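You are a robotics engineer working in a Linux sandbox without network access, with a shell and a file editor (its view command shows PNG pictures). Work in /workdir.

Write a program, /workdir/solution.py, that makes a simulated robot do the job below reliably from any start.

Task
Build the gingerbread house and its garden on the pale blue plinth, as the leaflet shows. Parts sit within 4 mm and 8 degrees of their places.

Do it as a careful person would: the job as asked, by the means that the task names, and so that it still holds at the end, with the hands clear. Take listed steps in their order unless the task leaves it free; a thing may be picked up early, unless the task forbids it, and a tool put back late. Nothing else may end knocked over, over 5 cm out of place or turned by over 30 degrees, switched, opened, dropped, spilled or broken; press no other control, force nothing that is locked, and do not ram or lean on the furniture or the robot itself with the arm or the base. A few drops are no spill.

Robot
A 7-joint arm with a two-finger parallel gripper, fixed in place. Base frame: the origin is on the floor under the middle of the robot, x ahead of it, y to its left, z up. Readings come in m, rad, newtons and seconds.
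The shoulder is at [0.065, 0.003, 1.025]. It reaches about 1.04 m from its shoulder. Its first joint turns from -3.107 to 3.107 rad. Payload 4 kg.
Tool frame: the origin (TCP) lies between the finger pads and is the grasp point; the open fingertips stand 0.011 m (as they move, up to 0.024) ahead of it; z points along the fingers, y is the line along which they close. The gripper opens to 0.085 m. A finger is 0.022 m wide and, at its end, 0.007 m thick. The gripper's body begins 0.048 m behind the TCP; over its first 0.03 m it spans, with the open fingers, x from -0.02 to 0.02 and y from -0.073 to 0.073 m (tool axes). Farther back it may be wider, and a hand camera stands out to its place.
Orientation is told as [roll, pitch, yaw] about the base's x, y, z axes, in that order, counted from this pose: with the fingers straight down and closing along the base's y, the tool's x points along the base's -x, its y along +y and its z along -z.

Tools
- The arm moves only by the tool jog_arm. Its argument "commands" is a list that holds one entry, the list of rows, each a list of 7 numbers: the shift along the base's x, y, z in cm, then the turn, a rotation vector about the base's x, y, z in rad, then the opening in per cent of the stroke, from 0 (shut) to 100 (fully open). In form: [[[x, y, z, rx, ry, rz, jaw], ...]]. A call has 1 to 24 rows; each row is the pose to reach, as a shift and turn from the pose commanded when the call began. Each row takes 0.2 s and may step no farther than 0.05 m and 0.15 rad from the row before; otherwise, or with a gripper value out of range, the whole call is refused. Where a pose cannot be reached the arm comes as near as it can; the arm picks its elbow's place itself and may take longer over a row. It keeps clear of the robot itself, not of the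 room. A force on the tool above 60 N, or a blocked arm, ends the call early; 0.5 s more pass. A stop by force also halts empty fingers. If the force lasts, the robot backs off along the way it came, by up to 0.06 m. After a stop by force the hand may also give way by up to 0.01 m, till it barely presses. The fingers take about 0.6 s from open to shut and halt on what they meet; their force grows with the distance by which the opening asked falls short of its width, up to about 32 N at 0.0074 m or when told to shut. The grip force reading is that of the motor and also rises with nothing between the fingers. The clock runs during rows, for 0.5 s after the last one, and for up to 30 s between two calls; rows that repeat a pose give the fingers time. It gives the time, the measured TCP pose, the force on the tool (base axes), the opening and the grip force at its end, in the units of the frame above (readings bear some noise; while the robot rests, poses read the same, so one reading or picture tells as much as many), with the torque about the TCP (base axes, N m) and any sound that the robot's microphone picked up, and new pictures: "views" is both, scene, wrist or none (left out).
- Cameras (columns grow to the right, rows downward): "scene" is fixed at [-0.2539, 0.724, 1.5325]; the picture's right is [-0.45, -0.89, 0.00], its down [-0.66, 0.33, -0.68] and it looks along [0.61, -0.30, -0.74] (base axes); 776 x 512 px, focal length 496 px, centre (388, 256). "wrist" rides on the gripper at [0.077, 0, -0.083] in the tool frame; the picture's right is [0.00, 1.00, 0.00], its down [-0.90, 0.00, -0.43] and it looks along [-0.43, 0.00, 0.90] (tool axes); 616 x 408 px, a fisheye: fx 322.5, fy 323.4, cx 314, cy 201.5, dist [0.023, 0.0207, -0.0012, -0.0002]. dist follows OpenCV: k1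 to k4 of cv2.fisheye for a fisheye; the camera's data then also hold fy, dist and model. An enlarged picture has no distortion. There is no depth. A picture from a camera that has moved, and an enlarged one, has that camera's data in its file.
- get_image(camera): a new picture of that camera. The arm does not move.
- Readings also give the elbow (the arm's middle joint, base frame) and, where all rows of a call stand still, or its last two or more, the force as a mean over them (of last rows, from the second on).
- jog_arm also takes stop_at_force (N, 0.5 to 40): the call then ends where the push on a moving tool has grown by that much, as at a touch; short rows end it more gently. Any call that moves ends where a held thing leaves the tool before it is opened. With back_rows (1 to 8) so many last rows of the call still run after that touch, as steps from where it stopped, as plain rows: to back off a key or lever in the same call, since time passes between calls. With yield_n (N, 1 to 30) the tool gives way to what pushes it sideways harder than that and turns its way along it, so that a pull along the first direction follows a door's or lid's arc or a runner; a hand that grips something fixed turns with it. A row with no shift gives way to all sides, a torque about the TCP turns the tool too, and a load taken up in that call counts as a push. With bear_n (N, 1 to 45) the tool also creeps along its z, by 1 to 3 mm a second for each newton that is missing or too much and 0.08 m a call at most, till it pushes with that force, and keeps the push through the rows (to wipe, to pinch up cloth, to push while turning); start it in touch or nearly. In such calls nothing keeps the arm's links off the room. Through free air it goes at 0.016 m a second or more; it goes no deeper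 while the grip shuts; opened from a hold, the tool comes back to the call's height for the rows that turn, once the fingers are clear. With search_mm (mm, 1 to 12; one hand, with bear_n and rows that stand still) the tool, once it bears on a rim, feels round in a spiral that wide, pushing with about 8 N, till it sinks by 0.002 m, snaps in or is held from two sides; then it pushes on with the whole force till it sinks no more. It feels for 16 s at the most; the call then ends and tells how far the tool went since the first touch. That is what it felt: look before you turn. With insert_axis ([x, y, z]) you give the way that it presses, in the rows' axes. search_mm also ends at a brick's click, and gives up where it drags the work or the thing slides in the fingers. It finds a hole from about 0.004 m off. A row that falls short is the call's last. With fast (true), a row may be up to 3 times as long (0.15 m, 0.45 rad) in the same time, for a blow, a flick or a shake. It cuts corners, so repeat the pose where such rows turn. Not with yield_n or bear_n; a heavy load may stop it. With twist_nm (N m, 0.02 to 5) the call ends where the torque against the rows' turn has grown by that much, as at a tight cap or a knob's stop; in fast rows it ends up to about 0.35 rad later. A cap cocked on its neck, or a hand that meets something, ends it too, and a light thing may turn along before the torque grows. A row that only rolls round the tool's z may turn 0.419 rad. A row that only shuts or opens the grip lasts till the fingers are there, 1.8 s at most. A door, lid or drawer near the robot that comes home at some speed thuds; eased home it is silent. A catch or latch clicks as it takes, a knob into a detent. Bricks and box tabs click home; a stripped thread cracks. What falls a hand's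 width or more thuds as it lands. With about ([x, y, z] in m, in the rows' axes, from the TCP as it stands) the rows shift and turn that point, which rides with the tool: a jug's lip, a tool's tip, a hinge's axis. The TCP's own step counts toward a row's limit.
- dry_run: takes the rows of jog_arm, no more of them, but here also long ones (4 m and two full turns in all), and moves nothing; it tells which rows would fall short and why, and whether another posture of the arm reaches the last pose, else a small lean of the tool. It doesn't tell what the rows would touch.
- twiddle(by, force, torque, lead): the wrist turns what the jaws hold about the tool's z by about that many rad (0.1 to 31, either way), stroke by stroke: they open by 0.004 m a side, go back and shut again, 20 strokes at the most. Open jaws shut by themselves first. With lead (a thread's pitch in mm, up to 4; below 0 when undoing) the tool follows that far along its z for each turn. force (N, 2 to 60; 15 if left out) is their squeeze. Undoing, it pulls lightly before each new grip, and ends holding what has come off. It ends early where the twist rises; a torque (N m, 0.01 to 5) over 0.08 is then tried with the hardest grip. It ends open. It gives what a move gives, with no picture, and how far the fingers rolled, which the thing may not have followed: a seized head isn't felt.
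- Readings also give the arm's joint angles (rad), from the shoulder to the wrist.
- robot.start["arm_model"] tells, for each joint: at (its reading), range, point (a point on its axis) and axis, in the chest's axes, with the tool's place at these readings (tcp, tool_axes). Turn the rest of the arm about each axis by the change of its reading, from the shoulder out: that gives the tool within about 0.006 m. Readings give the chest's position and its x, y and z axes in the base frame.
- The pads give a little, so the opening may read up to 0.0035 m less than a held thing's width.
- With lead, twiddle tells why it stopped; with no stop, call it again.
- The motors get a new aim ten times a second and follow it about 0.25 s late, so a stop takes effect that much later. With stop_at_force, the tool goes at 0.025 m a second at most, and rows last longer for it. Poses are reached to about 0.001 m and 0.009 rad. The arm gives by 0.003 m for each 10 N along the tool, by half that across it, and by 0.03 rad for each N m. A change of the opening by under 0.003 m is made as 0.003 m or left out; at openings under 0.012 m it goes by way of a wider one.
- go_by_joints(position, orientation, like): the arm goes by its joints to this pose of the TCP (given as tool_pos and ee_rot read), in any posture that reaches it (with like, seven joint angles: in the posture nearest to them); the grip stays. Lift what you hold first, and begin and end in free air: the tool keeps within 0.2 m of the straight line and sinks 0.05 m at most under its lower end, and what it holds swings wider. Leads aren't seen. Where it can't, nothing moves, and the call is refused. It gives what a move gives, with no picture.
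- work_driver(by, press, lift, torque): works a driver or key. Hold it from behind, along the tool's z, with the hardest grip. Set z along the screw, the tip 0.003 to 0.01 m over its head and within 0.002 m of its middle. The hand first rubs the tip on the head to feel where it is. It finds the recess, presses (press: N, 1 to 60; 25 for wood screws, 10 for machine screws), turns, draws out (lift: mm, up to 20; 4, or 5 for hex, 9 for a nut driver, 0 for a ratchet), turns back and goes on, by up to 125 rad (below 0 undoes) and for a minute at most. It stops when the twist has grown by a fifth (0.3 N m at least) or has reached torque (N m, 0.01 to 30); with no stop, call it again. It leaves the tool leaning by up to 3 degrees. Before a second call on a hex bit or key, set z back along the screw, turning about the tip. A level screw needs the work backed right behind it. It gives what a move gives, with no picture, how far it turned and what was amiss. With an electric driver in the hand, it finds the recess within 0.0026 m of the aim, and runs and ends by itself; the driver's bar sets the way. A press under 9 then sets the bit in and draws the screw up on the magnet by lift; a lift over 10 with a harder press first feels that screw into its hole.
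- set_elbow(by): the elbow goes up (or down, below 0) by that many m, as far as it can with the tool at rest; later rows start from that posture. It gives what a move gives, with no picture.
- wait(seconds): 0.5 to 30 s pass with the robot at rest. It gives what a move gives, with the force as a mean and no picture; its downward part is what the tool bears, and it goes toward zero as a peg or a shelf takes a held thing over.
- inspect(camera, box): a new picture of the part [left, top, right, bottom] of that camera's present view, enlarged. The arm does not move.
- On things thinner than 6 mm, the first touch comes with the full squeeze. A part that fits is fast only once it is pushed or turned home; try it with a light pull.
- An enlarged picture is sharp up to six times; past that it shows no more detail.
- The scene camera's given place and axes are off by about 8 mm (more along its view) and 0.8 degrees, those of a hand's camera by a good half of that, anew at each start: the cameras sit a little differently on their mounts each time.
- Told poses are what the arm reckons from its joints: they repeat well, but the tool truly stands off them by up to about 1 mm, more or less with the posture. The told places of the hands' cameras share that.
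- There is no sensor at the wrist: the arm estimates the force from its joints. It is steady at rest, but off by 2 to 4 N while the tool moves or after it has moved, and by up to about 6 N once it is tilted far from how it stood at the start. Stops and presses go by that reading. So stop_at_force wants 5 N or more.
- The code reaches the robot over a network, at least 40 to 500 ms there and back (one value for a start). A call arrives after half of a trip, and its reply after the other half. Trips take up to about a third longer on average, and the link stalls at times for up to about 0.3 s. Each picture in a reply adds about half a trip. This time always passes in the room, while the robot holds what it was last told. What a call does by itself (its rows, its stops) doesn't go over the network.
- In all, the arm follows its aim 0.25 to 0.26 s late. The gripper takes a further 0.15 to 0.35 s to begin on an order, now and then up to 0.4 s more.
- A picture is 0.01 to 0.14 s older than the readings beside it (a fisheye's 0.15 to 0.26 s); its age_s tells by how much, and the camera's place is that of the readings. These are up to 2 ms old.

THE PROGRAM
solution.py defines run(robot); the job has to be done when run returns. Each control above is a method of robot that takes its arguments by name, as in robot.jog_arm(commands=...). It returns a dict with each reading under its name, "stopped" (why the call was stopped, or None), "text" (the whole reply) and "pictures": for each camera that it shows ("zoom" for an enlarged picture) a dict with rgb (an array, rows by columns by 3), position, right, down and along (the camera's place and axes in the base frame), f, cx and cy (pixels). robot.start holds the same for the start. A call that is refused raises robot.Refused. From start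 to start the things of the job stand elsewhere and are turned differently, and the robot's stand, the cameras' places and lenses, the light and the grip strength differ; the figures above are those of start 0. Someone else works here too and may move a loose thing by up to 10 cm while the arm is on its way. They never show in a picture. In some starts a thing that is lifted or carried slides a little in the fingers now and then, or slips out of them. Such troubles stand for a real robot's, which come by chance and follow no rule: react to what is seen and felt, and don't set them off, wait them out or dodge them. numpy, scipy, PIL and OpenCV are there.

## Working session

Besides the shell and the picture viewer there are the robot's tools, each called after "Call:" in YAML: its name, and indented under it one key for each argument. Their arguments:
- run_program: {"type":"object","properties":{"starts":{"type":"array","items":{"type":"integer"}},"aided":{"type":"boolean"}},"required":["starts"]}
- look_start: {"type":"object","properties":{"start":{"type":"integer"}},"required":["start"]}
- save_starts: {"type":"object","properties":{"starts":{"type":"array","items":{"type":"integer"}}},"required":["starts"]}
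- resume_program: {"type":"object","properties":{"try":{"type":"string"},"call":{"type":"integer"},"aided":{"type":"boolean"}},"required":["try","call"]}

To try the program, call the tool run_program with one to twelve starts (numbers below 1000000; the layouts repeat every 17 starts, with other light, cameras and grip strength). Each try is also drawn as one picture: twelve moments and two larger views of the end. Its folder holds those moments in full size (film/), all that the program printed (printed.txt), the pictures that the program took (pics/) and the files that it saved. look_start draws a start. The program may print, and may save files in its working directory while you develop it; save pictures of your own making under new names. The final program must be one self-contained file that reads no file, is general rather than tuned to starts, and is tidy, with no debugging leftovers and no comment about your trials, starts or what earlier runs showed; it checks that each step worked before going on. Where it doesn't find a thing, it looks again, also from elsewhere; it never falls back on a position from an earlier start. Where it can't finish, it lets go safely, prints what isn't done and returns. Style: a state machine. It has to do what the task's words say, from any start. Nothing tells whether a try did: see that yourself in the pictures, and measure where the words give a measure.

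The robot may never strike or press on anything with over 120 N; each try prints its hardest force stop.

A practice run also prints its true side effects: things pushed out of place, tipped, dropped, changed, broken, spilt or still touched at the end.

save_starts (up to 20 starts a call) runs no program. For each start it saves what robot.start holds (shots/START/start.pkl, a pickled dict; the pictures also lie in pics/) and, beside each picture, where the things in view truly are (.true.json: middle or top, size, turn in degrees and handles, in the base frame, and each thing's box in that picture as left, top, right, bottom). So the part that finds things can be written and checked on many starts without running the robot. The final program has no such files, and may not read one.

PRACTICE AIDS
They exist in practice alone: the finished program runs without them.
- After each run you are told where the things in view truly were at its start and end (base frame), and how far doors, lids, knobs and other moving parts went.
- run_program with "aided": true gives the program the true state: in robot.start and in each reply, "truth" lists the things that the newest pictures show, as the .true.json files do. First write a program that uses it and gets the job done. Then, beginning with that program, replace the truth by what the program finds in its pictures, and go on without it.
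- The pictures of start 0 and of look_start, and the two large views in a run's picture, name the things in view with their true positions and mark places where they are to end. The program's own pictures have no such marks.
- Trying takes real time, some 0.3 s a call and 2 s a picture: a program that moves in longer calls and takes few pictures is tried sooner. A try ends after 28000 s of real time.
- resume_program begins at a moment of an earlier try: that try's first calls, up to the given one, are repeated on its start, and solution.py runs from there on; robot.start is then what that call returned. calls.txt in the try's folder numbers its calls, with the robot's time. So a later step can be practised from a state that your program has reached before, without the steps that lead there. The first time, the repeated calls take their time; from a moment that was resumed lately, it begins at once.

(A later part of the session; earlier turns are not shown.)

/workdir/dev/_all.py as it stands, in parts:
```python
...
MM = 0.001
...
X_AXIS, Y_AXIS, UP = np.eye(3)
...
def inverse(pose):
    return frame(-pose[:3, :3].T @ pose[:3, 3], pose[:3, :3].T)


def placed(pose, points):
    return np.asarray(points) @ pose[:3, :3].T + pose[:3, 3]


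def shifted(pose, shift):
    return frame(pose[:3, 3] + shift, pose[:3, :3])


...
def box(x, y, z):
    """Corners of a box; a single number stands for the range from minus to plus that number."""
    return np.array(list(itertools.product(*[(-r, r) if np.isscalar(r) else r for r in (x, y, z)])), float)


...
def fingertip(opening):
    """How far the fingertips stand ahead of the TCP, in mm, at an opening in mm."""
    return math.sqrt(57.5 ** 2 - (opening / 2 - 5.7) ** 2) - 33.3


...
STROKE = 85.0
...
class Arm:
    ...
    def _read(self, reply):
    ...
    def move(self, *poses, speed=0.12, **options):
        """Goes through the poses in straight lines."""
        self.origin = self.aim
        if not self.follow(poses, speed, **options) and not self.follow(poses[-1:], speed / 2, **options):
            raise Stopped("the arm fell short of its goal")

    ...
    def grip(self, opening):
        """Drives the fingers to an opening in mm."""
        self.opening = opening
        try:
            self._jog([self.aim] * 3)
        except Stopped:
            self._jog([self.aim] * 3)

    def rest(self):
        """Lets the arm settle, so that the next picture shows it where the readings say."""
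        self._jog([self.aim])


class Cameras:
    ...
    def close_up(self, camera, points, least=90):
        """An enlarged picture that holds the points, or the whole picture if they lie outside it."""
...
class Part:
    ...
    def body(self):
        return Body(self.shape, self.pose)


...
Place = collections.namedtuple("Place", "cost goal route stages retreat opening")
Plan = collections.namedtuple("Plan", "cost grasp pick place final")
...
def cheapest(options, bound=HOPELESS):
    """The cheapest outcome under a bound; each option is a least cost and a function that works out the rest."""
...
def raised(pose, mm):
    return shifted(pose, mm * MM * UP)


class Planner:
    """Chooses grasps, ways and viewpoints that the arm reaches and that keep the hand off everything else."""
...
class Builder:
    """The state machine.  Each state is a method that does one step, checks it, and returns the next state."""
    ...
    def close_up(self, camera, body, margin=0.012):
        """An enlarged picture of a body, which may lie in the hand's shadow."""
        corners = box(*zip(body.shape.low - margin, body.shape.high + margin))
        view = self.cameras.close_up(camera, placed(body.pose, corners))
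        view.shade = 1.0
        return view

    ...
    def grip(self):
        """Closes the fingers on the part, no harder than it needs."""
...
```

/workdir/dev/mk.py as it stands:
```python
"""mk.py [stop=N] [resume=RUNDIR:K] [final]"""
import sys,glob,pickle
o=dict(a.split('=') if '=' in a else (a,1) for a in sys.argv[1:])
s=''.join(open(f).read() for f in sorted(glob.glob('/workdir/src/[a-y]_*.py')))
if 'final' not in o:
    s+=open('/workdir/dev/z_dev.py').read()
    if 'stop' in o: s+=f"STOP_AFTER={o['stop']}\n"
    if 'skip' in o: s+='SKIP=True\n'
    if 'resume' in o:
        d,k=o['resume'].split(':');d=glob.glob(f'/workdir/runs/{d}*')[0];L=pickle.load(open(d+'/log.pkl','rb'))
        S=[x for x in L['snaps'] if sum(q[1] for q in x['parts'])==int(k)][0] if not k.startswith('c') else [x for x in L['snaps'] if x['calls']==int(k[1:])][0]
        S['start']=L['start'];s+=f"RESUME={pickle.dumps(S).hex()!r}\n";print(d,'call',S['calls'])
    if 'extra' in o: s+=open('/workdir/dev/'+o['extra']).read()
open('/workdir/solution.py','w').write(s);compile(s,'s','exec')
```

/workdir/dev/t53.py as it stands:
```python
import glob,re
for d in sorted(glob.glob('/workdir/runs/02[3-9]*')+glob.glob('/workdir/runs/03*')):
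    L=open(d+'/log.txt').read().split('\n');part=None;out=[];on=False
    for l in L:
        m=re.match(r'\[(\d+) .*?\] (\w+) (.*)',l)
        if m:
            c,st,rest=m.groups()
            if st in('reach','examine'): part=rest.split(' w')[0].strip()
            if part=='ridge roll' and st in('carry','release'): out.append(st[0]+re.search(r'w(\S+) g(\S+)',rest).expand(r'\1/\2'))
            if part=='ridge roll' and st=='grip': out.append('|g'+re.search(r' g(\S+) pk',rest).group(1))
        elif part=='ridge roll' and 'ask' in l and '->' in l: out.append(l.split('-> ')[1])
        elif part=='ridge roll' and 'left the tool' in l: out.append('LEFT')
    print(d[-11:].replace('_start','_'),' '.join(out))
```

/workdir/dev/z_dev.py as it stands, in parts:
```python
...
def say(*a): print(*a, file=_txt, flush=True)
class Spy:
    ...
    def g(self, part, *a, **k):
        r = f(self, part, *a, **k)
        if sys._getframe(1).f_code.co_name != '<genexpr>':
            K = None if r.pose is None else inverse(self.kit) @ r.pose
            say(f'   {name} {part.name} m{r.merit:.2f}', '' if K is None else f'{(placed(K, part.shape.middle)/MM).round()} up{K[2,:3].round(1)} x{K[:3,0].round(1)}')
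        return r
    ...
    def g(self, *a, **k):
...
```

```bash
cd /workdir && cat > dev/x_roll2.py <<'E'
def _ramp(a, ops):
    rows=[[0,0,0,0,0,0,100*o/STROKE] for o in ops]; a.opening=ops[-1]
    r=a.robot.jog_arm(commands=[rows])
    try: a._read(r); s=''
    except Stopped: s='LEFT'
    return f'{a.width:.1f}/{a.squeeze:.1f}{s}'
def _g(self):
    a=self.arm; p=self.part; K=inverse(self.kit); say('SWEEP',(placed(K,p.body.middle)/MM).round(1), 'tip', (placed(K@a.pose,[0,0,fingertip(12)*MM])/MM).round(1))
    ims=[]
    for seq in SEQS:
        s=f'SWEEP {seq}: '
        for part in seq: s+=' | '+_ramp(a,part)
        s+=' | '+_ramp(a,[a.opening]*3)
        say(s)
        v=self.cameras.close_up('wrist',placed(a.pose,box(14,16,(10,28))*MM)); ims.append(cv2.resize(v.rgb,(330,330)))
        _ramp(a,[26]*3)
    ims+=[ims[0]*0]*(-len(ims)%4)
    cv2.imwrite('sweep.png',np.vstack([np.hstack(ims[k:k+4]) for k in range(0,len(ims),4)])[:,:,::-1])
    a.move(shifted(a.aim,60*MM*UP))
    return None
Builder.grip=_g
E
cp dev/x_roll2.py dev/x_tmp.py; echo "SEQS=[[[10.5]*3]]" >> dev/x_tmp.py; python dev/mk.py resume=030_start82:c304 extra=x_tmp.py
```

```text
/workdir/runs/030_start82 call 304
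```

Call:
resume_program:
  try: "030_start82"
  call: 304

```text
start 82: the program ran to its end; ended at 519 s after 15 calls; force stops 0; side effects: none; picture: runs/031_start82/film.png
truly, at the start (base frame, m): candy stick middle [0.39, 0.5, 0.76], turned -90.0 degrees; window gable middle [0.6, 0.355, 0.781], turned -90.0 degrees; side wall middle [0.6, 0.48, 0.762], turned -90.0 degrees; side wall middle [0.555, 0.48, 0.762], turned -90.0 degrees; chocolate chimney middle [0.416, -0.1, 0.745], turned -85.0 degrees; door gable middle [0.555, 0.355, 0.781], turned -90.0 degrees; dark tree half middle [0.51, 0.49, 0.76], turned -90.0 degrees; dark tree half middle [0.51, 0.405, 0.76], turned -90.0 degrees; biscuit door middle [0.51, 0.32, 0.755], turned -90.0 degrees; gingerbread figure middle [0.465, 0.32, 0.763], turned -90.0 degrees; wafer fence middle [0.465, 0.49, 0.749], turned -90.0 degrees; wafer fence middle [0.465, 0.405, 0.749], turned -90.0 degrees; light tree half middle [0.38, -0.08, 0.759], turned -90.0 degrees; roof panel middle [0.55, -0.09, 0.736], turned -90.0 degrees; gumdrop middle [0.639, 0.545, 0.734], turned 82.0 degrees; light tree half middle [0.38, -0.165, 0.759], turned -90.0 degrees
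truly, at the end (base frame, m): window gable middle [0.576, 0.12, 0.782], turned -90.0 degrees; side wall middle [0.53, 0.166, 0.763], turned 180.0 degrees; side wall middle [0.53, 0.073, 0.763], turned 180.0 degrees; chocolate chimney middle [0.416, -0.1, 0.745], turned -85.0 degrees; door gable middle [0.484, 0.12, 0.782], turned -90.0 degrees; dark tree half middle [0.51, 0.405, 0.76], turned -90.0 degrees; biscuit door middle [0.51, 0.32, 0.755], turned -90.0 degrees; gingerbread figure middle [0.465, 0.32, 0.763], turned -90.0 degrees; wafer fence middle [0.465, 0.405, 0.749], turned -90.0 degrees; light tree half middle [0.38, -0.08, 0.759], turned -90.0 degrees; roof panel middle [0.531, 0.154, 0.824], turned -90.0 degrees; light tree half middle [0.38, -0.165, 0.759], turned -90.0 degrees; roof panel middle [0.531, 0.086, 0.824], turned -90.0 degrees; gumdrop middle [0.39, 0.32, 0.74], turned -90.0 degrees; wafer roll middle [0.536, -0.218, 0.733], turned -112.0 degrees; house plinth middle [0.5, 0.12, 0.734], turned -90.0 degrees
```

```bash
cd /workdir && cat runs/031_start82/log.txt | cut -c1-200; cat runs/031_start82/calls.txt | tail -8; cp runs/031_start82/sweep.png pics/m.png
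```

```text
[304 t0 c1] choose  w27.2 g0.1 F[-2.  1. -2.] 
[304 t0 c1] examine ridge roll w27.2 g0.1 F[-2.  1. -2.] 
   fit0 examine ROLL m0.64 d[ 1.2 -0.2  2.4][ 0.8 -0.1 -0. ]
[310 t498 c1] reach ridge roll w27.2 g0.0 F[-4. -1. -0.] 
   fit1 sight_part ROLL m0.59 d[-0.4  0.   0.4][-0.   1.4 -0. ]
[314 t512 c9] grip  w27.2 g0.1 F[-1. -0.  0.] plan 2.6 g0.3 pk0.3 z[-0.  0. -1.] x[0.4 0.9 0. ] -> z[ 0.  0. -1.] x[-1.  0.  0.] r2 True
SWEEP [  32.6 -336.    -9.6] tip [  33.  -335.7  -11.7]
SWEEP [[10.5, 10.5, 10.5]]:  | 12.0/3.0 | 12.0/3.1
312 508.7 s jog_arm
313 508.9 s inspect
314 512.1 s jog_arm
315 513.8 s jog_arm
316 515.2 s jog_arm
317 515.4 s inspect
318 517.3 s jog_arm
319 519.0 s jog_arm
```

```bash
cd /workdir && cat > dev/x_roll3.py <<'E'
def _ramp(a, ops):
    rows=[[0,0,0,0,0,0,100*o/STROKE] for o in ops]; a.opening=ops[-1]
    r=a.robot.jog_arm(commands=[rows])
    try: a._read(r); s=''
    except Stopped: s='LEFT'
    return f'{a.width:.1f}/{a.squeeze:.1f}{s} F{a.force.round(0)}'
def _g(self):
    a=self.arm; p=self.part; K=inverse(self.kit)
    ims=[]; base=a.aim; tip=(placed(K@a.aim,[0,0,fingertip(12)*MM])/MM)[2]
    for h in HS:
        a.move(raised(base,-10+h-tip),speed=.02); a.rest()
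        s=f'SWEEP h{h} {(placed(K@a.pose,[0,0,fingertip(12)*MM])/MM)[2]+10:.1f}: '+_ramp(a,[10.5]*3)+' | '+_ramp(a,[a.opening]*3)
        say(s)
        v=self.cameras.close_up('wrist',placed(a.pose,box(14,16,(10,28))*MM)); ims.append(cv2.resize(v.rgb,(330,330)))
        _ramp(a,[26]*3)
    ims+=[ims[0]*0]*(-len(ims)%4)
    cv2.imwrite('sweep.png',np.vstack([np.hstack(ims[k:k+4]) for k in range(0,len(ims),4)])[:,:,::-1])
    a.move(shifted(a.aim,60*MM*UP))
    return None
Builder.grip=_g
E
cp dev/x_roll3.py dev/x_tmp.py; echo "HS=[-4,-4,-4,-4,-3,-3,-3,-2,-2,-2,-1,-1,-1,0,0,-4]" >> dev/x_tmp.py; python dev/mk.py resume=030_start82:c304 extra=x_tmp.py
```

```text
/workdir/runs/030_start82 call 304
```

Call:
resume_program:
  try: "030_start82"
  call: 304

```text
start 82: the program ran to its end; ended at 648 s after 109 calls; force stops 0; side effects: ginger ridge broken; picture: runs/032_start82/film.png
truly, at the start (base frame, m): candy stick middle [0.39, 0.5, 0.76], turned -90.0 degrees; window gable middle [0.6, 0.355, 0.781], turned -90.0 degrees; side wall middle [0.6, 0.48, 0.762], turned -90.0 degrees; side wall middle [0.555, 0.48, 0.762], turned -90.0 degrees; chocolate chimney middle [0.416, -0.1, 0.745], turned -85.0 degrees; door gable middle [0.555, 0.355, 0.781], turned -90.0 degrees; dark tree half middle [0.51, 0.49, 0.76], turned -90.0 degrees; dark tree half middle [0.51, 0.405, 0.76], turned -90.0 degrees; biscuit door middle [0.51, 0.32, 0.755], turned -90.0 degrees; gingerbread figure middle [0.465, 0.32, 0.763], turned -90.0 degrees; wafer fence middle [0.465, 0.49, 0.749], turned -90.0 degrees; wafer fence middle [0.465, 0.405, 0.749], turned -90.0 degrees; light tree half middle [0.38, -0.08, 0.759], turned -90.0 degrees; roof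 panel middle [0.55, -0.09, 0.736], turned -90.0 degrees; gumdrop middle [0.639, 0.545, 0.734], turned 82.0 degrees; light tree half middle [0.38, -0.165, 0.759], turned -90.0 degrees
truly, at the end (base frame, m): window gable middle [0.576, 0.12, 0.782], turned -90.0 degrees; side wall middle [0.53, 0.166, 0.763], turned 180.0 degrees; side wall middle [0.53, 0.073, 0.763], turned 180.0 degrees; chocolate chimney middle [0.416, -0.1, 0.745], turned -85.0 degrees; door gable middle [0.484, 0.12, 0.782], turned -90.0 degrees; dark tree half middle [0.51, 0.49, 0.76], turned -90.0 degrees; dark tree half middle [0.51, 0.405, 0.76], turned -90.0 degrees; biscuit door middle [0.51, 0.32, 0.755], turned -90.0 degrees; gingerbread figure middle [0.465, 0.32, 0.763], turned -90.0 degrees; wafer fence middle [0.465, 0.49, 0.749], turned -90.0 degrees; wafer fence middle [0.465, 0.405, 0.749], turned -90.0 degrees; light tree half middle [0.38, -0.08, 0.759], turned -90.0 degrees; roof panel middle [0.531, 0.154, 0.824], turned -90.0 degrees; gumdrop middle [0.639, 0.545, 0.734], turned 82.0 degrees; light tree half middle [0.38, -0.165, 0.759], turned -90.0 degrees; roof panel middle [0.531, 0.086, 0.824], turned -90.0 degrees
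```

```bash
cd /workdir && grep SWEEP runs/032_start82/log.txt | cut -c1-200;  cp runs/032_start82/sweep.png pics/m.png
```

```text
SWEEP h-4 -3.8: 12.0/3.4 F[-3.  0. -1.] | 12.0/3.4 F[-3.  0. -1.]
SWEEP h-4 -3.7: 11.2/1.5LEFT F[-3.  0. -1.] | 11.2/1.1 F[-3.  0. -1.]
SWEEP h-4 -3.6: 11.2/1.7 F[-3.  0. -1.] | 11.2/1.7 F[-3.  0. -1.]
SWEEP h-4 -4.6: 14.0/0.1LEFT F[-2. -0. -2.] | 10.8/0.0 F[-2. -0. -2.]
SWEEP h-3 -3.5: 10.8/0.2 F[-4. -1. -0.] | 10.8/0.0 F[-4. -1. -0.]
SWEEP h-3 -2.5: 10.8/0.1 F[-4. -1. -0.] | 10.8/0.0 F[-4. -1. -0.]
SWEEP h-3 -2.5: 10.8/0.0 F[-2. -0. -0.] | 10.8/0.1 F[-2. -0. -1.]
SWEEP h-2 -2.4: 10.8/0.1 F[-2.  0.  0.] | 10.8/0.0 F[-2.  1.  0.]
SWEEP h-2 -2.4: 10.8/0.0 F[-2.  0.  0.] | 10.8/0.0 F[-2. -0.  0.]
SWEEP h-2 -1.8: 10.8/0.0 F[-2. -0.  0.] | 10.8/0.0 F[-2. -0.  0.]
SWEEP h-1 -0.9: 10.8/0.1 F[-2. -2. -1.] | 10.8/0.0 F[-2. -2. -1.]
SWEEP h-1 -0.9: 10.8/0.0 F[-2.  1. -3.] | 10.8/0.1 F[-2.  1. -3.]
SWEEP h-1 -0.8: 10.8/0.1 F[-2.  0. -3.] | 10.8/0.0 F[-2.  0. -3.]
SWEEP h0 0.0: 10.8/0.1 F[-2.  0. -3.] | 10.8/0.0 F[-2.  0. -3.]
SWEEP h0 0.1: 10.8/0.1 F[-2.  0. -3.] | 10.8/0.1 F[-2.  0. -3.]
SWEEP h-4 -4.0: 10.8/0.0 F[-2. -0.  0.] | 10.8/0.1 F[-2.  0.  0.]
```

View /workdir/pics/m.png

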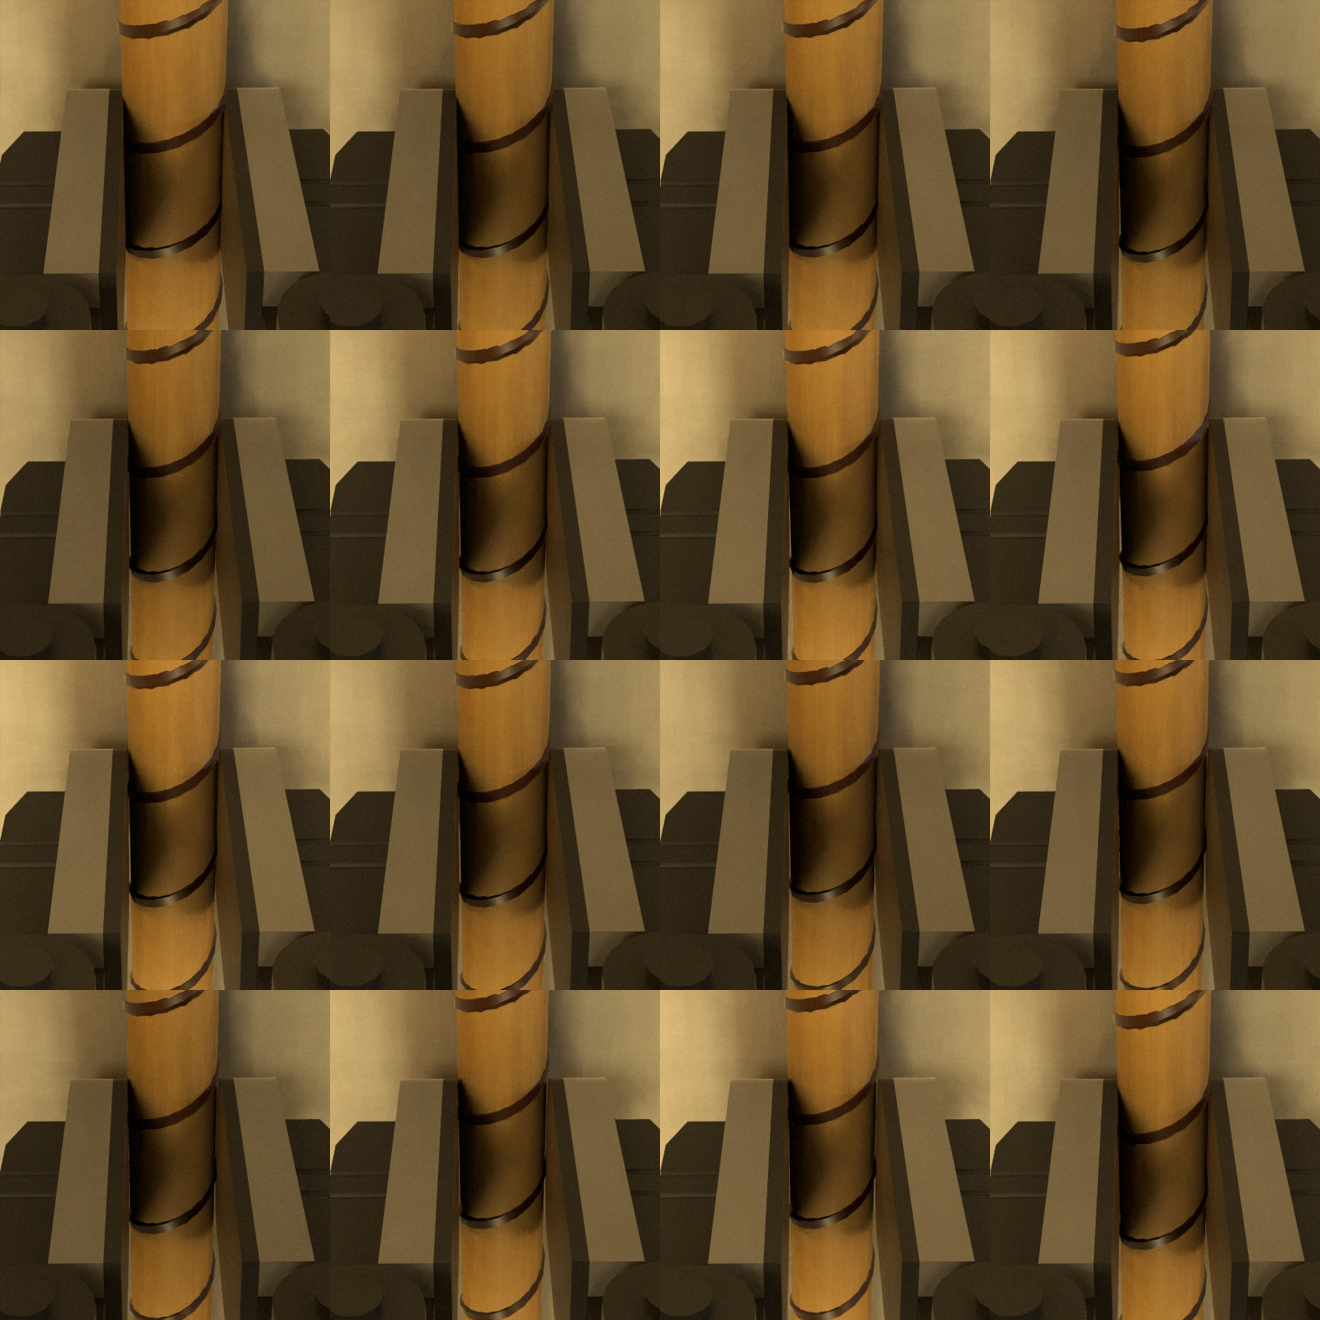

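```bash
cd /workdir && cat > dev/x_roll3.py <<'E'
def _ramp(a, ops):
    rows=[[0,0,0,0,0,0,100*o/STROKE] for o in ops]; a.opening=ops[-1]
    r=a.robot.jog_arm(commands=[rows])
    try: a._read(r); s=''
    except Stopped: s='LEFT'
    return f'{a.width:.1f}/{a.squeeze:.1f}{s}'
def _g(self):
    a=self.arm; p=self.part; K=inverse(self.kit)
    ims=[]; base=a.aim; tip=(placed(K@a.aim,[0,0,fingertip(12)*MM])/MM)[2]; axis=(placed(K,p.body.middle)/MM)[2]
    a.move(raised(base,axis-3.5-tip),speed=.02); a.rest()
    for seq,n in SEQS:
        s=f'SWEEP {seq}: '
        for k in range(n):
            s+=_ramp(a,seq)+','+_ramp(a,[a.opening]*2)+' | '
            if k==n-1:
                v=self.cameras.close_up('wrist',placed(a.pose,box(14,16,(10,28))*MM)); ims.append(cv2.resize(v.rgb,(330,330)))
            _ramp(a,[26]*2)
        say(s)
    ims+=[ims[0]*0]*(-len(ims)%4)
    cv2.imwrite('sweep.png',np.vstack([np.hstack(ims[k:k+4]) for k in range(0,len(ims),4)])[:,:,::-1])
    a.move(shifted(a.aim,60*MM*UP))
    return None
Builder.grip=_g
E
cp dev/x_roll3.py dev/x_tmp.py; echo "SEQS=[([o]*3,6) for o in (13.6,13.2,12.8,12.4,12.1,13.2)]" >> dev/x_tmp.py; python dev/mk.py resume=030_start82:c304 extra=x_tmp.py
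```

```text
/workdir/runs/030_start82 call 304
```

Call:
resume_program:
  try: "030_start82"
  call: 304

```text
start 82: the program ran to its end; ended at 679 s after 127 calls; force stops 0; side effects: none; picture: runs/033_start82/film.png
truly, at the start (base frame, m): candy stick middle [0.39, 0.5, 0.76], turned -90.0 degrees; window gable middle [0.6, 0.355, 0.781], turned -90.0 degrees; side wall middle [0.6, 0.48, 0.762], turned -90.0 degrees; side wall middle [0.555, 0.48, 0.762], turned -90.0 degrees; chocolate chimney middle [0.416, -0.1, 0.745], turned -85.0 degrees; door gable middle [0.555, 0.355, 0.781], turned -90.0 degrees; dark tree half middle [0.51, 0.49, 0.76], turned -90.0 degrees; dark tree half middle [0.51, 0.405, 0.76], turned -90.0 degrees; biscuit door middle [0.51, 0.32, 0.755], turned -90.0 degrees; gingerbread figure middle [0.465, 0.32, 0.763], turned -90.0 degrees; wafer fence middle [0.465, 0.49, 0.749], turned -90.0 degrees; wafer fence middle [0.465, 0.405, 0.749], turned -90.0 degrees; light tree half middle [0.38, -0.08, 0.759], turned -90.0 degrees; roof panel middle [0.55, -0.09, 0.736], turned -90.0 degrees; gumdrop middle [0.639, 0.545, 0.734], turned 82.0 degrees; light tree half middle [0.38, -0.165, 0.759], turned -90.0 degrees
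truly, at the end (base frame, m): window gable middle [0.576, 0.12, 0.782], turned -90.0 degrees; side wall middle [0.53, 0.166, 0.763], turned 180.0 degrees; side wall middle [0.53, 0.073, 0.763], turned 180.0 degrees; chocolate chimney middle [0.416, -0.1, 0.745], turned -85.0 degrees; door gable middle [0.484, 0.12, 0.782], turned -90.0 degrees; dark tree half middle [0.51, 0.405, 0.76], turned -90.0 degrees; biscuit door middle [0.51, 0.32, 0.755], turned -90.0 degrees; gingerbread figure middle [0.465, 0.32, 0.763], turned -90.0 degrees; wafer fence middle [0.465, 0.405, 0.749], turned -90.0 degrees; light tree half middle [0.38, -0.08, 0.759], turned -90.0 degrees; roof panel middle [0.531, 0.154, 0.824], turned -90.0 degrees; light tree half middle [0.38, -0.165, 0.759], turned -90.0 degrees; roof panel middle [0.531, 0.086, 0.824], turned -90.0 degrees; gumdrop middle [0.39, 0.32, 0.74], turned -90.0 degrees; wafer roll middle [0.532, -0.216, 0.733], turned -112.0 degrees; house plinth middle [0.5, 0.12, 0.734], turned -90.0 degrees
```

```bash
cd /workdir && grep SWEEP runs/033_start82/log.txt | cut -c1-250;  cp runs/033_start82/sweep.png pics/m.png
```

```text
SWEEP [13.6, 13.6, 13.6]: 14.0/0.8,14.0/1.2 | 14.0/0.0,14.0/0.1 | 14.0/0.0,14.0/0.0 | 14.0/0.0,14.0/0.1 | 14.0/0.1,14.0/0.0 | 14.0/0.1,14.0/0.1 | 
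SWEEP [13.2, 13.2, 13.2]: 13.6/1.2,13.6/1.2 | 13.6/0.2,13.6/0.2 | 13.6/1.0,13.6/1.7 | 13.6/0.9,13.6/1.2 | 13.2/0.7,13.6/1.9 | 13.6/1.0,13.6/1.4 | 
SWEEP [12.8, 12.8, 12.8]: 13.6/1.0,13.2/1.3 | 13.6/1.2,13.6/0.7 | 13.6/1.3,13.6/1.6 | 13.2/1.1,13.2/1.5 | 13.6/1.0,13.6/0.7 | 13.2/1.2,13.6/1.4 | 
SWEEP [12.4, 12.4, 12.4]: 13.2/1.4,12.8/1.2 | 12.8/1.5,12.8/1.0 | 15.6/0.1LEFT,12.8/0.1 | 12.8/0.0,12.8/0.1 | 12.8/0.0,12.8/0.1 | 12.8/0.0,12.8/0.0 | 
SWEEP [12.1, 12.1, 12.1]: 11.6/0.1,11.6/0.1 | 11.6/0.1,11.6/0.0 | 11.6/0.1,11.6/0.0 | 11.6/0.1,11.6/0.1 | 11.6/0.0,11.6/0.0 | 11.6/0.0,11.6/0.1 | 
SWEEP [13.2, 13.2, 13.2]: 12.8/0.2,12.8/0.0 | 12.8/0.0,12.8/0.1 | 12.8/0.1,12.8/0.1 | 12.8/0.2,12.8/0.1 | 12.8/0.1,12.8/0.0 | 12.8/0.1,12.8/0.2 | 
```

View /workdir/pics/m.png

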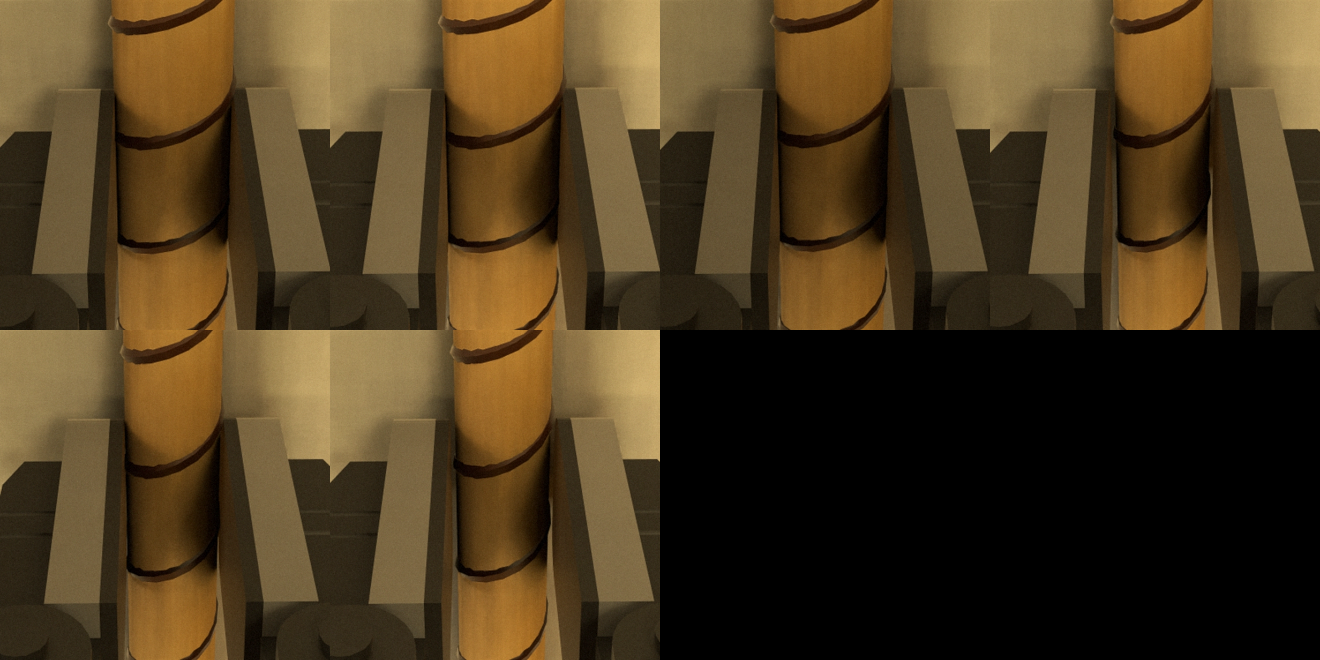

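```bash
cd /workdir && sed -i 's/            s+=_ramp(a,seq)+.,.+_ramp(a,\[a.opening\]\*2)+. | ./            s+=[_ramp(a,q) for q in seq][-1]+" "/' dev/x_roll3.py && grep -n "_ramp(a,q)" dev/x_roll3.py && cp dev/x_roll3.py dev/x_tmp.py; echo "SEQS=[([[o+3.4]*2,[o]*3],n) for o,n in ((13.0,20),(12.7,20),(12.4,20),(12.1,15),(11.6,10))]" >> dev/x_tmp.py; python dev/mk.py resume=030_start82:c304 extra=x_tmp.py
```

```text
14:            s+=[_ramp(a,q) for q in seq][-1]+" "
/workdir/runs/030_start82 call 304
```

Call:
resume_program:
  try: "030_start82"
  call: 304

```text
start 82: the program ran to its end; ended at 904 s after 275 calls; force stops 0; side effects: none; picture: runs/034_start82/film.png
truly, at the start (base frame, m): candy stick middle [0.39, 0.5, 0.76], turned -90.0 degrees; window gable middle [0.6, 0.355, 0.781], turned -90.0 degrees; side wall middle [0.6, 0.48, 0.762], turned -90.0 degrees; side wall middle [0.555, 0.48, 0.762], turned -90.0 degrees; chocolate chimney middle [0.416, -0.1, 0.745], turned -85.0 degrees; door gable middle [0.555, 0.355, 0.781], turned -90.0 degrees; dark tree half middle [0.51, 0.49, 0.76], turned -90.0 degrees; dark tree half middle [0.51, 0.405, 0.76], turned -90.0 degrees; biscuit door middle [0.51, 0.32, 0.755], turned -90.0 degrees; gingerbread figure middle [0.465, 0.32, 0.763], turned -90.0 degrees; wafer fence middle [0.465, 0.49, 0.749], turned -90.0 degrees; wafer fence middle [0.465, 0.405, 0.749], turned -90.0 degrees; light tree half middle [0.38, -0.08, 0.759], turned -90.0 degrees; roof panel middle [0.55, -0.09, 0.736], turned -90.0 degrees; gumdrop middle [0.639, 0.545, 0.734], turned 82.0 degrees; light tree half middle [0.38, -0.165, 0.759], turned -90.0 degrees
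truly, at the end (base frame, m): window gable middle [0.576, 0.12, 0.782], turned -90.0 degrees; side wall middle [0.53, 0.166, 0.763], turned 180.0 degrees; side wall middle [0.53, 0.073, 0.763], turned 180.0 degrees; chocolate chimney middle [0.416, -0.1, 0.745], turned -85.0 degrees; door gable middle [0.484, 0.12, 0.782], turned -90.0 degrees; dark tree half middle [0.51, 0.49, 0.76], turned -90.0 degrees; dark tree half middle [0.51, 0.405, 0.76], turned -90.0 degrees; biscuit door middle [0.51, 0.32, 0.755], turned -90.0 degrees; gingerbread figure middle [0.465, 0.32, 0.763], turned -90.0 degrees; wafer fence middle [0.465, 0.49, 0.749], turned -90.0 degrees; wafer fence middle [0.465, 0.405, 0.749], turned -90.0 degrees; light tree half middle [0.38, -0.08, 0.759], turned -90.0 degrees; roof panel middle [0.531, 0.154, 0.824], turned -90.0 degrees; gumdrop middle [0.639, 0.545, 0.734], turned 82.0 degrees; light tree half middle [0.38, -0.165, 0.759], turned -90.0 degrees; roof panel middle [0.531, 0.086, 0.824], turned -90.0 degrees
```

```bash
cd /workdir && grep SWEEP runs/034_start82/log.txt | cut -c1-300
```

```text
SWEEP [[16.4, 16.4], [13.0, 13.0, 13.0]]: 13.6/1.2 13.2/1.0 13.6/1.1 13.2/1.3 13.6/0.9 13.2/0.9 13.6/0.8 13.6/1.1 13.6/1.0 13.2/1.0 13.6/1.2 13.6/0.9 13.6/1.2 13.2/1.1 13.6/1.6 13.2/1.4 13.6/0.7 13.2/0.8 13.6/0.3 13.6/0.8 
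SWEEP [[16.099999999999998, 16.099999999999998], [12.7, 12.7, 12.7]]: 12.8/1.1 12.0/2.9 12.8/0.0LEFT 12.4/0.0 12.4/0.0 12.4/0.0 12.4/0.1 12.4/0.1 12.4/0.2 12.4/0.0 12.4/0.1 12.4/0.1 12.4/0.0 12.4/0.1 12.4/0.1 12.4/0.0 12.4/0.1 12.4/0.0 12.4/0.0 12.4/0.0 
SWEEP [[15.8, 15.8], [12.4, 12.4, 12.4]]: 12.4/0.1 12.4/0.1 12.4/0.1 12.4/0.0 12.4/0.0 12.4/0.1 12.4/0.0 12.4/0.2 12.4/0.1 12.4/0.1 12.4/0.1 12.4/0.1 12.4/0.1 12.4/0.2 12.4/0.1 12.4/0.1 12.4/0.0 12.4/0.0 12.4/0.0 12.4/0.0 
SWEEP [[15.5, 15.5], [12.1, 12.1, 12.1]]: 12.4/0.1 12.4/0.1 12.4/0.0 12.4/0.1 12.4/0.1 12.4/0.0 12.4/0.1 12.4/0.1 12.4/0.0 12.4/0.1 12.4/0.1 12.4/0.1 12.4/0.0 12.4/0.1 12.4/0.1 
SWEEP [[15.0, 15.0], [11.6, 11.6, 11.6]]: 11.6/0.3 11.6/0.1 11.6/0.0 11.6/0.3 11.6/0.1 11.6/0.1 11.6/0.0 11.6/0.1 11.6/0.1 11.6/0.1 
```

```bash
cd /workdir && sed -i "s#glob.glob('/workdir/runs/02\[3-9\]\*')+glob.glob('/workdir/runs/03\*')#glob.glob('/workdir/runs/'+sys.argv[1]+'*/log.txt')#; s#open(d+'/log.txt')#open(d)#; s#d\[-11:\]#d.split('/')[-2]#; s#import glob,re#import glob,re,sys#; s#out.append(l.split('-> ')\[1\])#out.append(l.strip()[4:].replace(' -> ','>'))#" dev/t53.py && python dev/t53.py 01[789] | cut -c1-260; python dev/t53.py 02[01] | cut -c1-330; python dev/t53.py 02[6-9] | awk 'NF>5' | cut -c1-200; python dev/t53.py 030 | awk 'NF>5' | cut -c1-200
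```

```text
017_12 |g0.0 c11.5/3.9 r11.5/4.0
017_19 |g0.0 c12.0/2.9 r12.0/2.4
017_20 |g0.0 c12.0/3.1 r12.0/3.2
017_21 |g0.0 c12.1/3.0 r12.1/3.2
017_23 
017_25 |g0.8 c11.9/3.7 r11.9/3.5
018_26 
018_28 
018_30 
018_31 
019_17 
019_18 
019_22 
019_24 
019_27 
019_28 
019_32 
019_33 
020_34 |g0.3 |g0.3 |g0.9 |g0.9 |g0.9 |g0.9 |g0.5 |g0.5
020_35 |g0.3 |g0.3 |g0.3 |g0.9 |g0.9 |g0.9 |g0.9 |g0.0
020_36 |g0.3 LEFT |g0.3 |g1.4 |g1.4 LEFT |g1.4 |g0.9 |g0.9 LEFT |g0.9
020_38 |g0.3 LEFT |g0.3 |g0.9 |g0.9 |g0.9 |g0.9 |g0.5 |g0.0
020_40 |g0.3 |g0.9 |g0.3 |g1.4 |g0.9 LEFT |g1.4 |g0.9 |g0.5
020_41 |g0.3 |g0.3 |g0.9 LEFT LEFT |g0.3 |g0.9 LEFT LEFT |g0.9 |g0.3 |g0.9 LEFT
021_34 |g0.0 LEFT
021_36 |g0.3 |g0.3 |g0.2 |g0.2 |g0.2 |g0.2 |g0.5 LEFT LEFT LEFT LEFT
026_54 |g0.3 10.5>12.1/1.6 10.5>9.4/10.1 |g0.3 |g0.9 10.5>10.9/0.6 10.5>11.3/0.5 |g1.4 10.5>9.7/5.6 10.5>11.3/0.8 |g0.9 10.5>10.9/1.4 |g1.4 10.5>9.7/6.5 10.5>11.7/2.3 c11.7/1.5 r11.7/2.0
027_44 |g0.3 10.5>12.0/3.2 c12.0/3.7 r12.0/3.6 |g0.3 10.5>11.2/2.0 c11.2/1.7 r11.2/1.6
027_54 |g0.3 10.5>12.1/2.8 c12.1/2.8 r12.1/2.8 |g0.3 10.5>11.7/2.8 c11.7/3.0 r11.7/3.0
028_59 |g0.9 10.5>11.5/3.6 c11.5/3.9 LEFT |g0.9 10.5>11.5/4.4 c11.5/4.6 r11.5/4.2
029_66 |g0.3 10.5>11.6/3.5 c11.6/3.6 r11.6/4.0 |g0.3 10.5>11.6/4.8 c11.6/4.2 r11.6/4.9
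030_82 |g0.3 LEFT 10.5>10.4/0.3 10.5>10.8/1.0 |g0.3 |g1.4 LEFT 10.5>11.2/1.5 c11.2/2.0 r11.2/1.3
030_83 |g0.3 10.5>11.5/4.0 c11.5/3.9 r11.5/4.0 |g0.3 34.5>36.8/6.1 c36.8/6.8 r36.8/7.1 |g0.3 10.5>11.2/3.1 c11.2/3.3 r11.2/2.1
```

```bash
cd /workdir && cat > dev/x_roll4.py <<'E'
_parts0=parts_in_order
def parts_in_order():
    P=_parts0()
    for p in P: p.done = p.name not in ('ridge roll',)
    return P
def _pl(self,part):
    def work_out(grasp, least):
        pick=self.pick(part,part.pose,grasp,45-least)
        return pick and Plan(least+pick.cost,grasp,pick,Place(0,part.pose,[],(),None,0),False)
    return cheapest([(g.cost,functools.partial(work_out,g)) for g in part.kind.grasps])
Planner.plan=_pl
def _ramp(a, ops, xyz=None):
    rows=[[*(xyz[k] if xyz else (0,0,0)),0,0,0,100*o/STROKE] for k,o in enumerate(ops)]; a.opening=ops[-1]
    r=a.robot.jog_arm(commands=[rows])
    try: a._read(r); s=''
    except Stopped: s='LEFT'
    return f'{a.width:.1f}/{a.squeeze:.1f}{s}'
def _g(self):
    a=self.arm; p=self.part; K=inverse(self.kit)
    base=a.aim; tip=(placed(K@a.aim,[0,0,fingertip(12)*MM])/MM)[2]; axis=(placed(K,p.body.middle)/MM)[2]
    a.move(raised(base,axis-3-tip),speed=.02); a.rest(); base=a.aim
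    say('SWEEP at',(placed(K,p.body.middle)/MM).round(1))
    path=[(0,0,.3),(0,0,1),(0,0,3),(0,0,6),(1,0,7),(3.5,0,7),(4.5,0,7),(4.5,1,7),(4.5,3.5,7),(4.5,4.5,7),(3.5,3.5,7),(1,1,7),(0,0,7),(0,0,6),(0,0,3),(0,0,1),(0,0,.3),(0,0,0),(0,0,0)]
    for o,n in SEQS:
        s=f'SWEEP {o}: '
        for k in range(n):
            s+=_ramp(a,[o]*3); r=_ramp(a,[o]*len(path),path); s+=','+r+' '
            if 'LEFT' in r: say(s); a.grip(26); return None
            _ramp(a,[26]*2)
        say(s)
    a.move(shifted(a.aim,60*MM*UP))
    return None
Builder.grip=_g
E
cp dev/x_roll4.py dev/x_tmp.py; echo "SEQS=[(13.3,4),(13.1,8),(12.9,8)]" >> dev/x_tmp.py; python dev/mk.py extra=x_tmp.py
```

```text
(no output)
```

Call:
run_program:
  starts: [75,77,79,80]

```text
start 75: the program ran to its end; ended at 256 s after 115 calls; force stops 0; side effects: none; picture: runs/035_start75/film.png
truly, at the start (base frame, m): candy stick middle [0.028, 0.665, 0.76], turned -45.0 degrees; window gable middle [0.279, 0.711, 0.781], turned -45.0 degrees; side wall middle [0.191, 0.799, 0.762], turned -45.0 degrees; side wall middle [0.159, 0.767, 0.762], turned -45.0 degrees; chocolate chimney middle [0.543, 0.099, 0.745], turned -82.0 degrees; door gable middle [0.248, 0.679, 0.781], turned -45.0 degrees; dark tree half middle [0.12, 0.742, 0.76], turned -45.0 degrees; dark tree half middle [0.18, 0.682, 0.76], turned -45.0 degrees; biscuit door middle [0.241, 0.622, 0.755], turned -45.0 degrees; gingerbread figure middle [0.209, 0.59, 0.763], turned -45.0 degrees; wafer fence middle [0.089, 0.711, 0.749], turned -45.0 degrees; wafer fence middle [0.149, 0.651, 0.749], turned -45.0 degrees; light tree half middle [0.431, 0.247, 0.759], turned -45.0 degrees; roof panel middle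 [0.691, 0.333, 0.736], turned 156.0 degrees; gumdrop middle [0.014, 0.786, 0.734], turned -112.0 degrees; light tree half middle [0.491, 0.187, 0.759], turned -45.0 degrees
truly, at the end (base frame, m): window gable middle [0.279, 0.711, 0.781], turned -45.0 degrees; chocolate chimney middle [0.543, 0.099, 0.745], turned -82.0 degrees; door gable middle [0.248, 0.679, 0.781], turned -45.0 degrees; dark tree half middle [0.18, 0.682, 0.76], turned -45.0 degrees; biscuit door middle [0.241, 0.622, 0.755], turned -45.0 degrees; gingerbread figure middle [0.209, 0.59, 0.763], turned -45.0 degrees; wafer fence middle [0.149, 0.651, 0.749], turned -45.0 degrees; light tree half middle [0.431, 0.247, 0.759], turned -45.0 degrees; roof panel middle [0.691, 0.333, 0.736], turned 156.0 degrees; light tree half middle [0.491, 0.187, 0.759], turned -45.0 degrees; roof panel middle [0.644, 0.201, 0.736], turned 28.0 degrees; gumdrop middle [0.16, 0.509, 0.74], turned 61.0 degrees; wafer roll middle [0.501, 0.269, 0.733], turned -45.0 degrees; house plinth middle [0.375, 0.474, 0.734], turned -45.0 degrees; gingerbread house kit board middle [0.361, 0.46, 0.732], turned -45.0 degrees; gingerbread house leaflet middle [0.541, 0.66, 0.853], turned -44.0 degrees

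start 77: the program ran to its end; ended at 262 s after 114 calls; force stops 0; side effects: none; picture: runs/035_start77/film.png
truly, at the start (base frame, m): candy stick middle [0.064, 0.488, 0.76], turned -45.0 degrees; window gable middle [0.315, 0.534, 0.781], turned -45.0 degrees; side wall middle [0.226, 0.622, 0.762], turned -45.0 degrees; side wall middle [0.195, 0.59, 0.762], turned -45.0 degrees; chocolate chimney middle [0.749, 0.147, 0.742], turned -97.0 degrees; door gable middle [0.283, 0.502, 0.781], turned -45.0 degrees; dark tree half middle [0.156, 0.566, 0.76], turned -45.0 degrees; dark tree half middle [0.216, 0.506, 0.76], turned -45.0 degrees; biscuit door middle [0.276, 0.445, 0.755], turned -45.0 degrees; gingerbread figure middle [0.244, 0.414, 0.763], turned -45.0 degrees; wafer fence middle [0.124, 0.534, 0.749], turned -45.0 degrees; wafer fence middle [0.184, 0.474, 0.749], turned -45.0 degrees; light tree half middle [0.467, 0.071, 0.759], turned -45.0 degrees; roof panel middle [0.658, 0.192, 0.736], turned -50.0 degrees; gumdrop middle [0.279, 0.639, 0.734], turned -15.0 degrees; light tree half middle [0.527, 0.01, 0.759], turned -45.0 degrees
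truly, at the end (base frame, m): candy stick middle [0.064, 0.488, 0.76], turned -45.0 degrees; window gable middle [0.315, 0.534, 0.781], turned -45.0 degrees; side wall middle [0.226, 0.622, 0.762], turned -45.0 degrees; side wall middle [0.195, 0.59, 0.762], turned -45.0 degrees; chocolate chimney middle [0.749, 0.147, 0.742], turned -97.0 degrees; door gable middle [0.283, 0.502, 0.781], turned -45.0 degrees; dark tree half middle [0.156, 0.566, 0.76], turned -45.0 degrees; dark tree half middle [0.216, 0.506, 0.76], turned -45.0 degrees; biscuit door middle [0.276, 0.445, 0.755], turned -45.0 degrees; gingerbread figure middle [0.244, 0.414, 0.763], turned -45.0 degrees; wafer fence middle [0.124, 0.534, 0.749], turned -45.0 degrees; wafer fence middle [0.184, 0.474, 0.749], turned -45.0 degrees; light tree half middle [0.467, 0.071, 0.759], turned -45.0 degrees; roof panel middle [0.658, 0.192, 0.736], turned -50.0 degrees; gumdrop middle [0.279, 0.639, 0.734], turned -15.0 degrees; light tree half middle [0.527, 0.01, 0.759], turned -45.0 degrees

start 79: the program ran to its end; ended at 273 s after 114 calls; force stops 0; side effects: none; picture: runs/035_start79/film.png
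truly, at the start (base frame, m): candy stick middle [0.099, 0.523, 0.76], turned -45.0 degrees; window gable middle [0.35, 0.569, 0.781], turned -45.0 degrees; side wall middle [0.262, 0.658, 0.762], turned -45.0 degrees; side wall middle [0.23, 0.626, 0.762], turned -45.0 degrees; chocolate chimney middle [0.738, 0.052, 0.745], turned 53.0 degrees; door gable middle [0.318, 0.537, 0.781], turned -45.0 degrees; dark tree half middle [0.191, 0.601, 0.76], turned -45.0 degrees; dark tree half middle [0.251, 0.541, 0.76], turned -45.0 degrees; biscuit door middle [0.311, 0.481, 0.755], turned -45.0 degrees; gingerbread figure middle [0.279, 0.449, 0.763], turned -45.0 degrees; wafer fence middle [0.159, 0.569, 0.749], turned -45.0 degrees; wafer fence middle [0.219, 0.509, 0.749], turned -45.0 degrees; light tree half middle [0.502, 0.106, 0.759], turned -45.0 degrees; roof panel middle [0.619, 0.191, 0.736], turned -62.0 degrees; gumdrop middle [0.079, 0.676, 0.734], turned 139.0 degrees; light tree half middle [0.562, 0.046, 0.759], turned -45.0 degrees
truly, at the end (base frame, m): candy stick middle [0.099, 0.523, 0.76], turned -45.0 degrees; window gable middle [0.35, 0.569, 0.781], turned -45.0 degrees; side wall middle [0.262, 0.658, 0.762], turned -45.0 degrees; side wall middle [0.23, 0.626, 0.762], turned -45.0 degrees; chocolate chimney middle [0.738, 0.052, 0.745], turned 53.0 degrees; door gable middle [0.318, 0.537, 0.781], turned -45.0 degrees; dark tree half middle [0.191, 0.601, 0.76], turned -45.0 degrees; dark tree half middle [0.251, 0.541, 0.76], turned -45.0 degrees; biscuit door middle [0.311, 0.481, 0.755], turned -45.0 degrees; gingerbread figure middle [0.279, 0.449, 0.763], turned -45.0 degrees; wafer fence middle [0.159, 0.569, 0.749], turned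 -45.0 degrees; wafer fence middle [0.219, 0.509, 0.749], turned -45.0 degrees; light tree half middle [0.502, 0.106, 0.759], turned -45.0 degrees; roof panel middle [0.619, 0.191, 0.736], turned -62.0 degrees; gumdrop middle [0.079, 0.676, 0.734], turned 139.0 degrees; light tree half middle [0.562, 0.046, 0.759], turned -45.0 degrees

start 80: the program ran to its end; ended at 261 s after 116 calls; force stops 0; side effects: none; picture: runs/035_start80/film.png
truly, at the start (base frame, m): candy stick middle [0.39, 0.5, 0.76], turned -90.0 degrees; window gable middle [0.6, 0.355, 0.781], turned -90.0 degrees; side wall middle [0.6, 0.48, 0.762], turned -90.0 degrees; side wall middle [0.555, 0.48, 0.762], turned -90.0 degrees; chocolate chimney middle [0.351, -0.233, 0.745], turned -90.0 degrees; door gable middle [0.555, 0.355, 0.781], turned -90.0 degrees; dark tree half middle [0.51, 0.49, 0.76], turned -90.0 degrees; dark tree half middle [0.51, 0.405, 0.76], turned -90.0 degrees; biscuit door middle [0.51, 0.32, 0.755], turned -90.0 degrees; gingerbread figure middle [0.465, 0.32, 0.763], turned -90.0 degrees; wafer fence middle [0.465, 0.49, 0.749], turned -90.0 degrees; wafer fence middle [0.465, 0.405, 0.749], turned -90.0 degrees; light tree half middle [0.38, -0.08, 0.759], turned -90.0 degrees; roof panel middle [0.605, -0.122, 0.736], turned -50.0 degrees; gumdrop middle [0.32, 0.455, 0.734], turned -80.0 degrees; light tree half middle [0.38, -0.165, 0.759], turned -90.0 degrees
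truly, at the end (base frame, m): candy stick middle [0.39, 0.5, 0.76], turned -90.0 degrees; window gable middle [0.6, 0.355, 0.781], turned -90.0 degrees; side wall middle [0.6, 0.48, 0.762], turned -90.0 degrees; side wall middle [0.555, 0.48, 0.762], turned -90.0 degrees; chocolate chimney middle [0.351, -0.233, 0.745], turned -90.0 degrees; door gable middle [0.555, 0.355, 0.781], turned -90.0 degrees; dark tree half middle [0.51, 0.49, 0.76], turned -90.0 degrees; dark tree half middle [0.51, 0.405, 0.76], turned -90.0 degrees; biscuit door middle [0.51, 0.32, 0.755], turned -90.0 degrees; gingerbread figure middle [0.465, 0.32, 0.763], turned -90.0 degrees; wafer fence middle [0.465, 0.49, 0.749], turned -90.0 degrees; wafer fence middle [0.465, 0.405, 0.749], turned -90.0 degrees; light tree half middle [0.38, -0.08, 0.759], turned -90.0 degrees; roof panel middle [0.605, -0.122, 0.736], turned -50.0 degrees; gumdrop middle [0.32, 0.455, 0.734], turned -80.0 degrees; light tree half middle [0.38, -0.165, 0.759], turned -90.0 degrees
```

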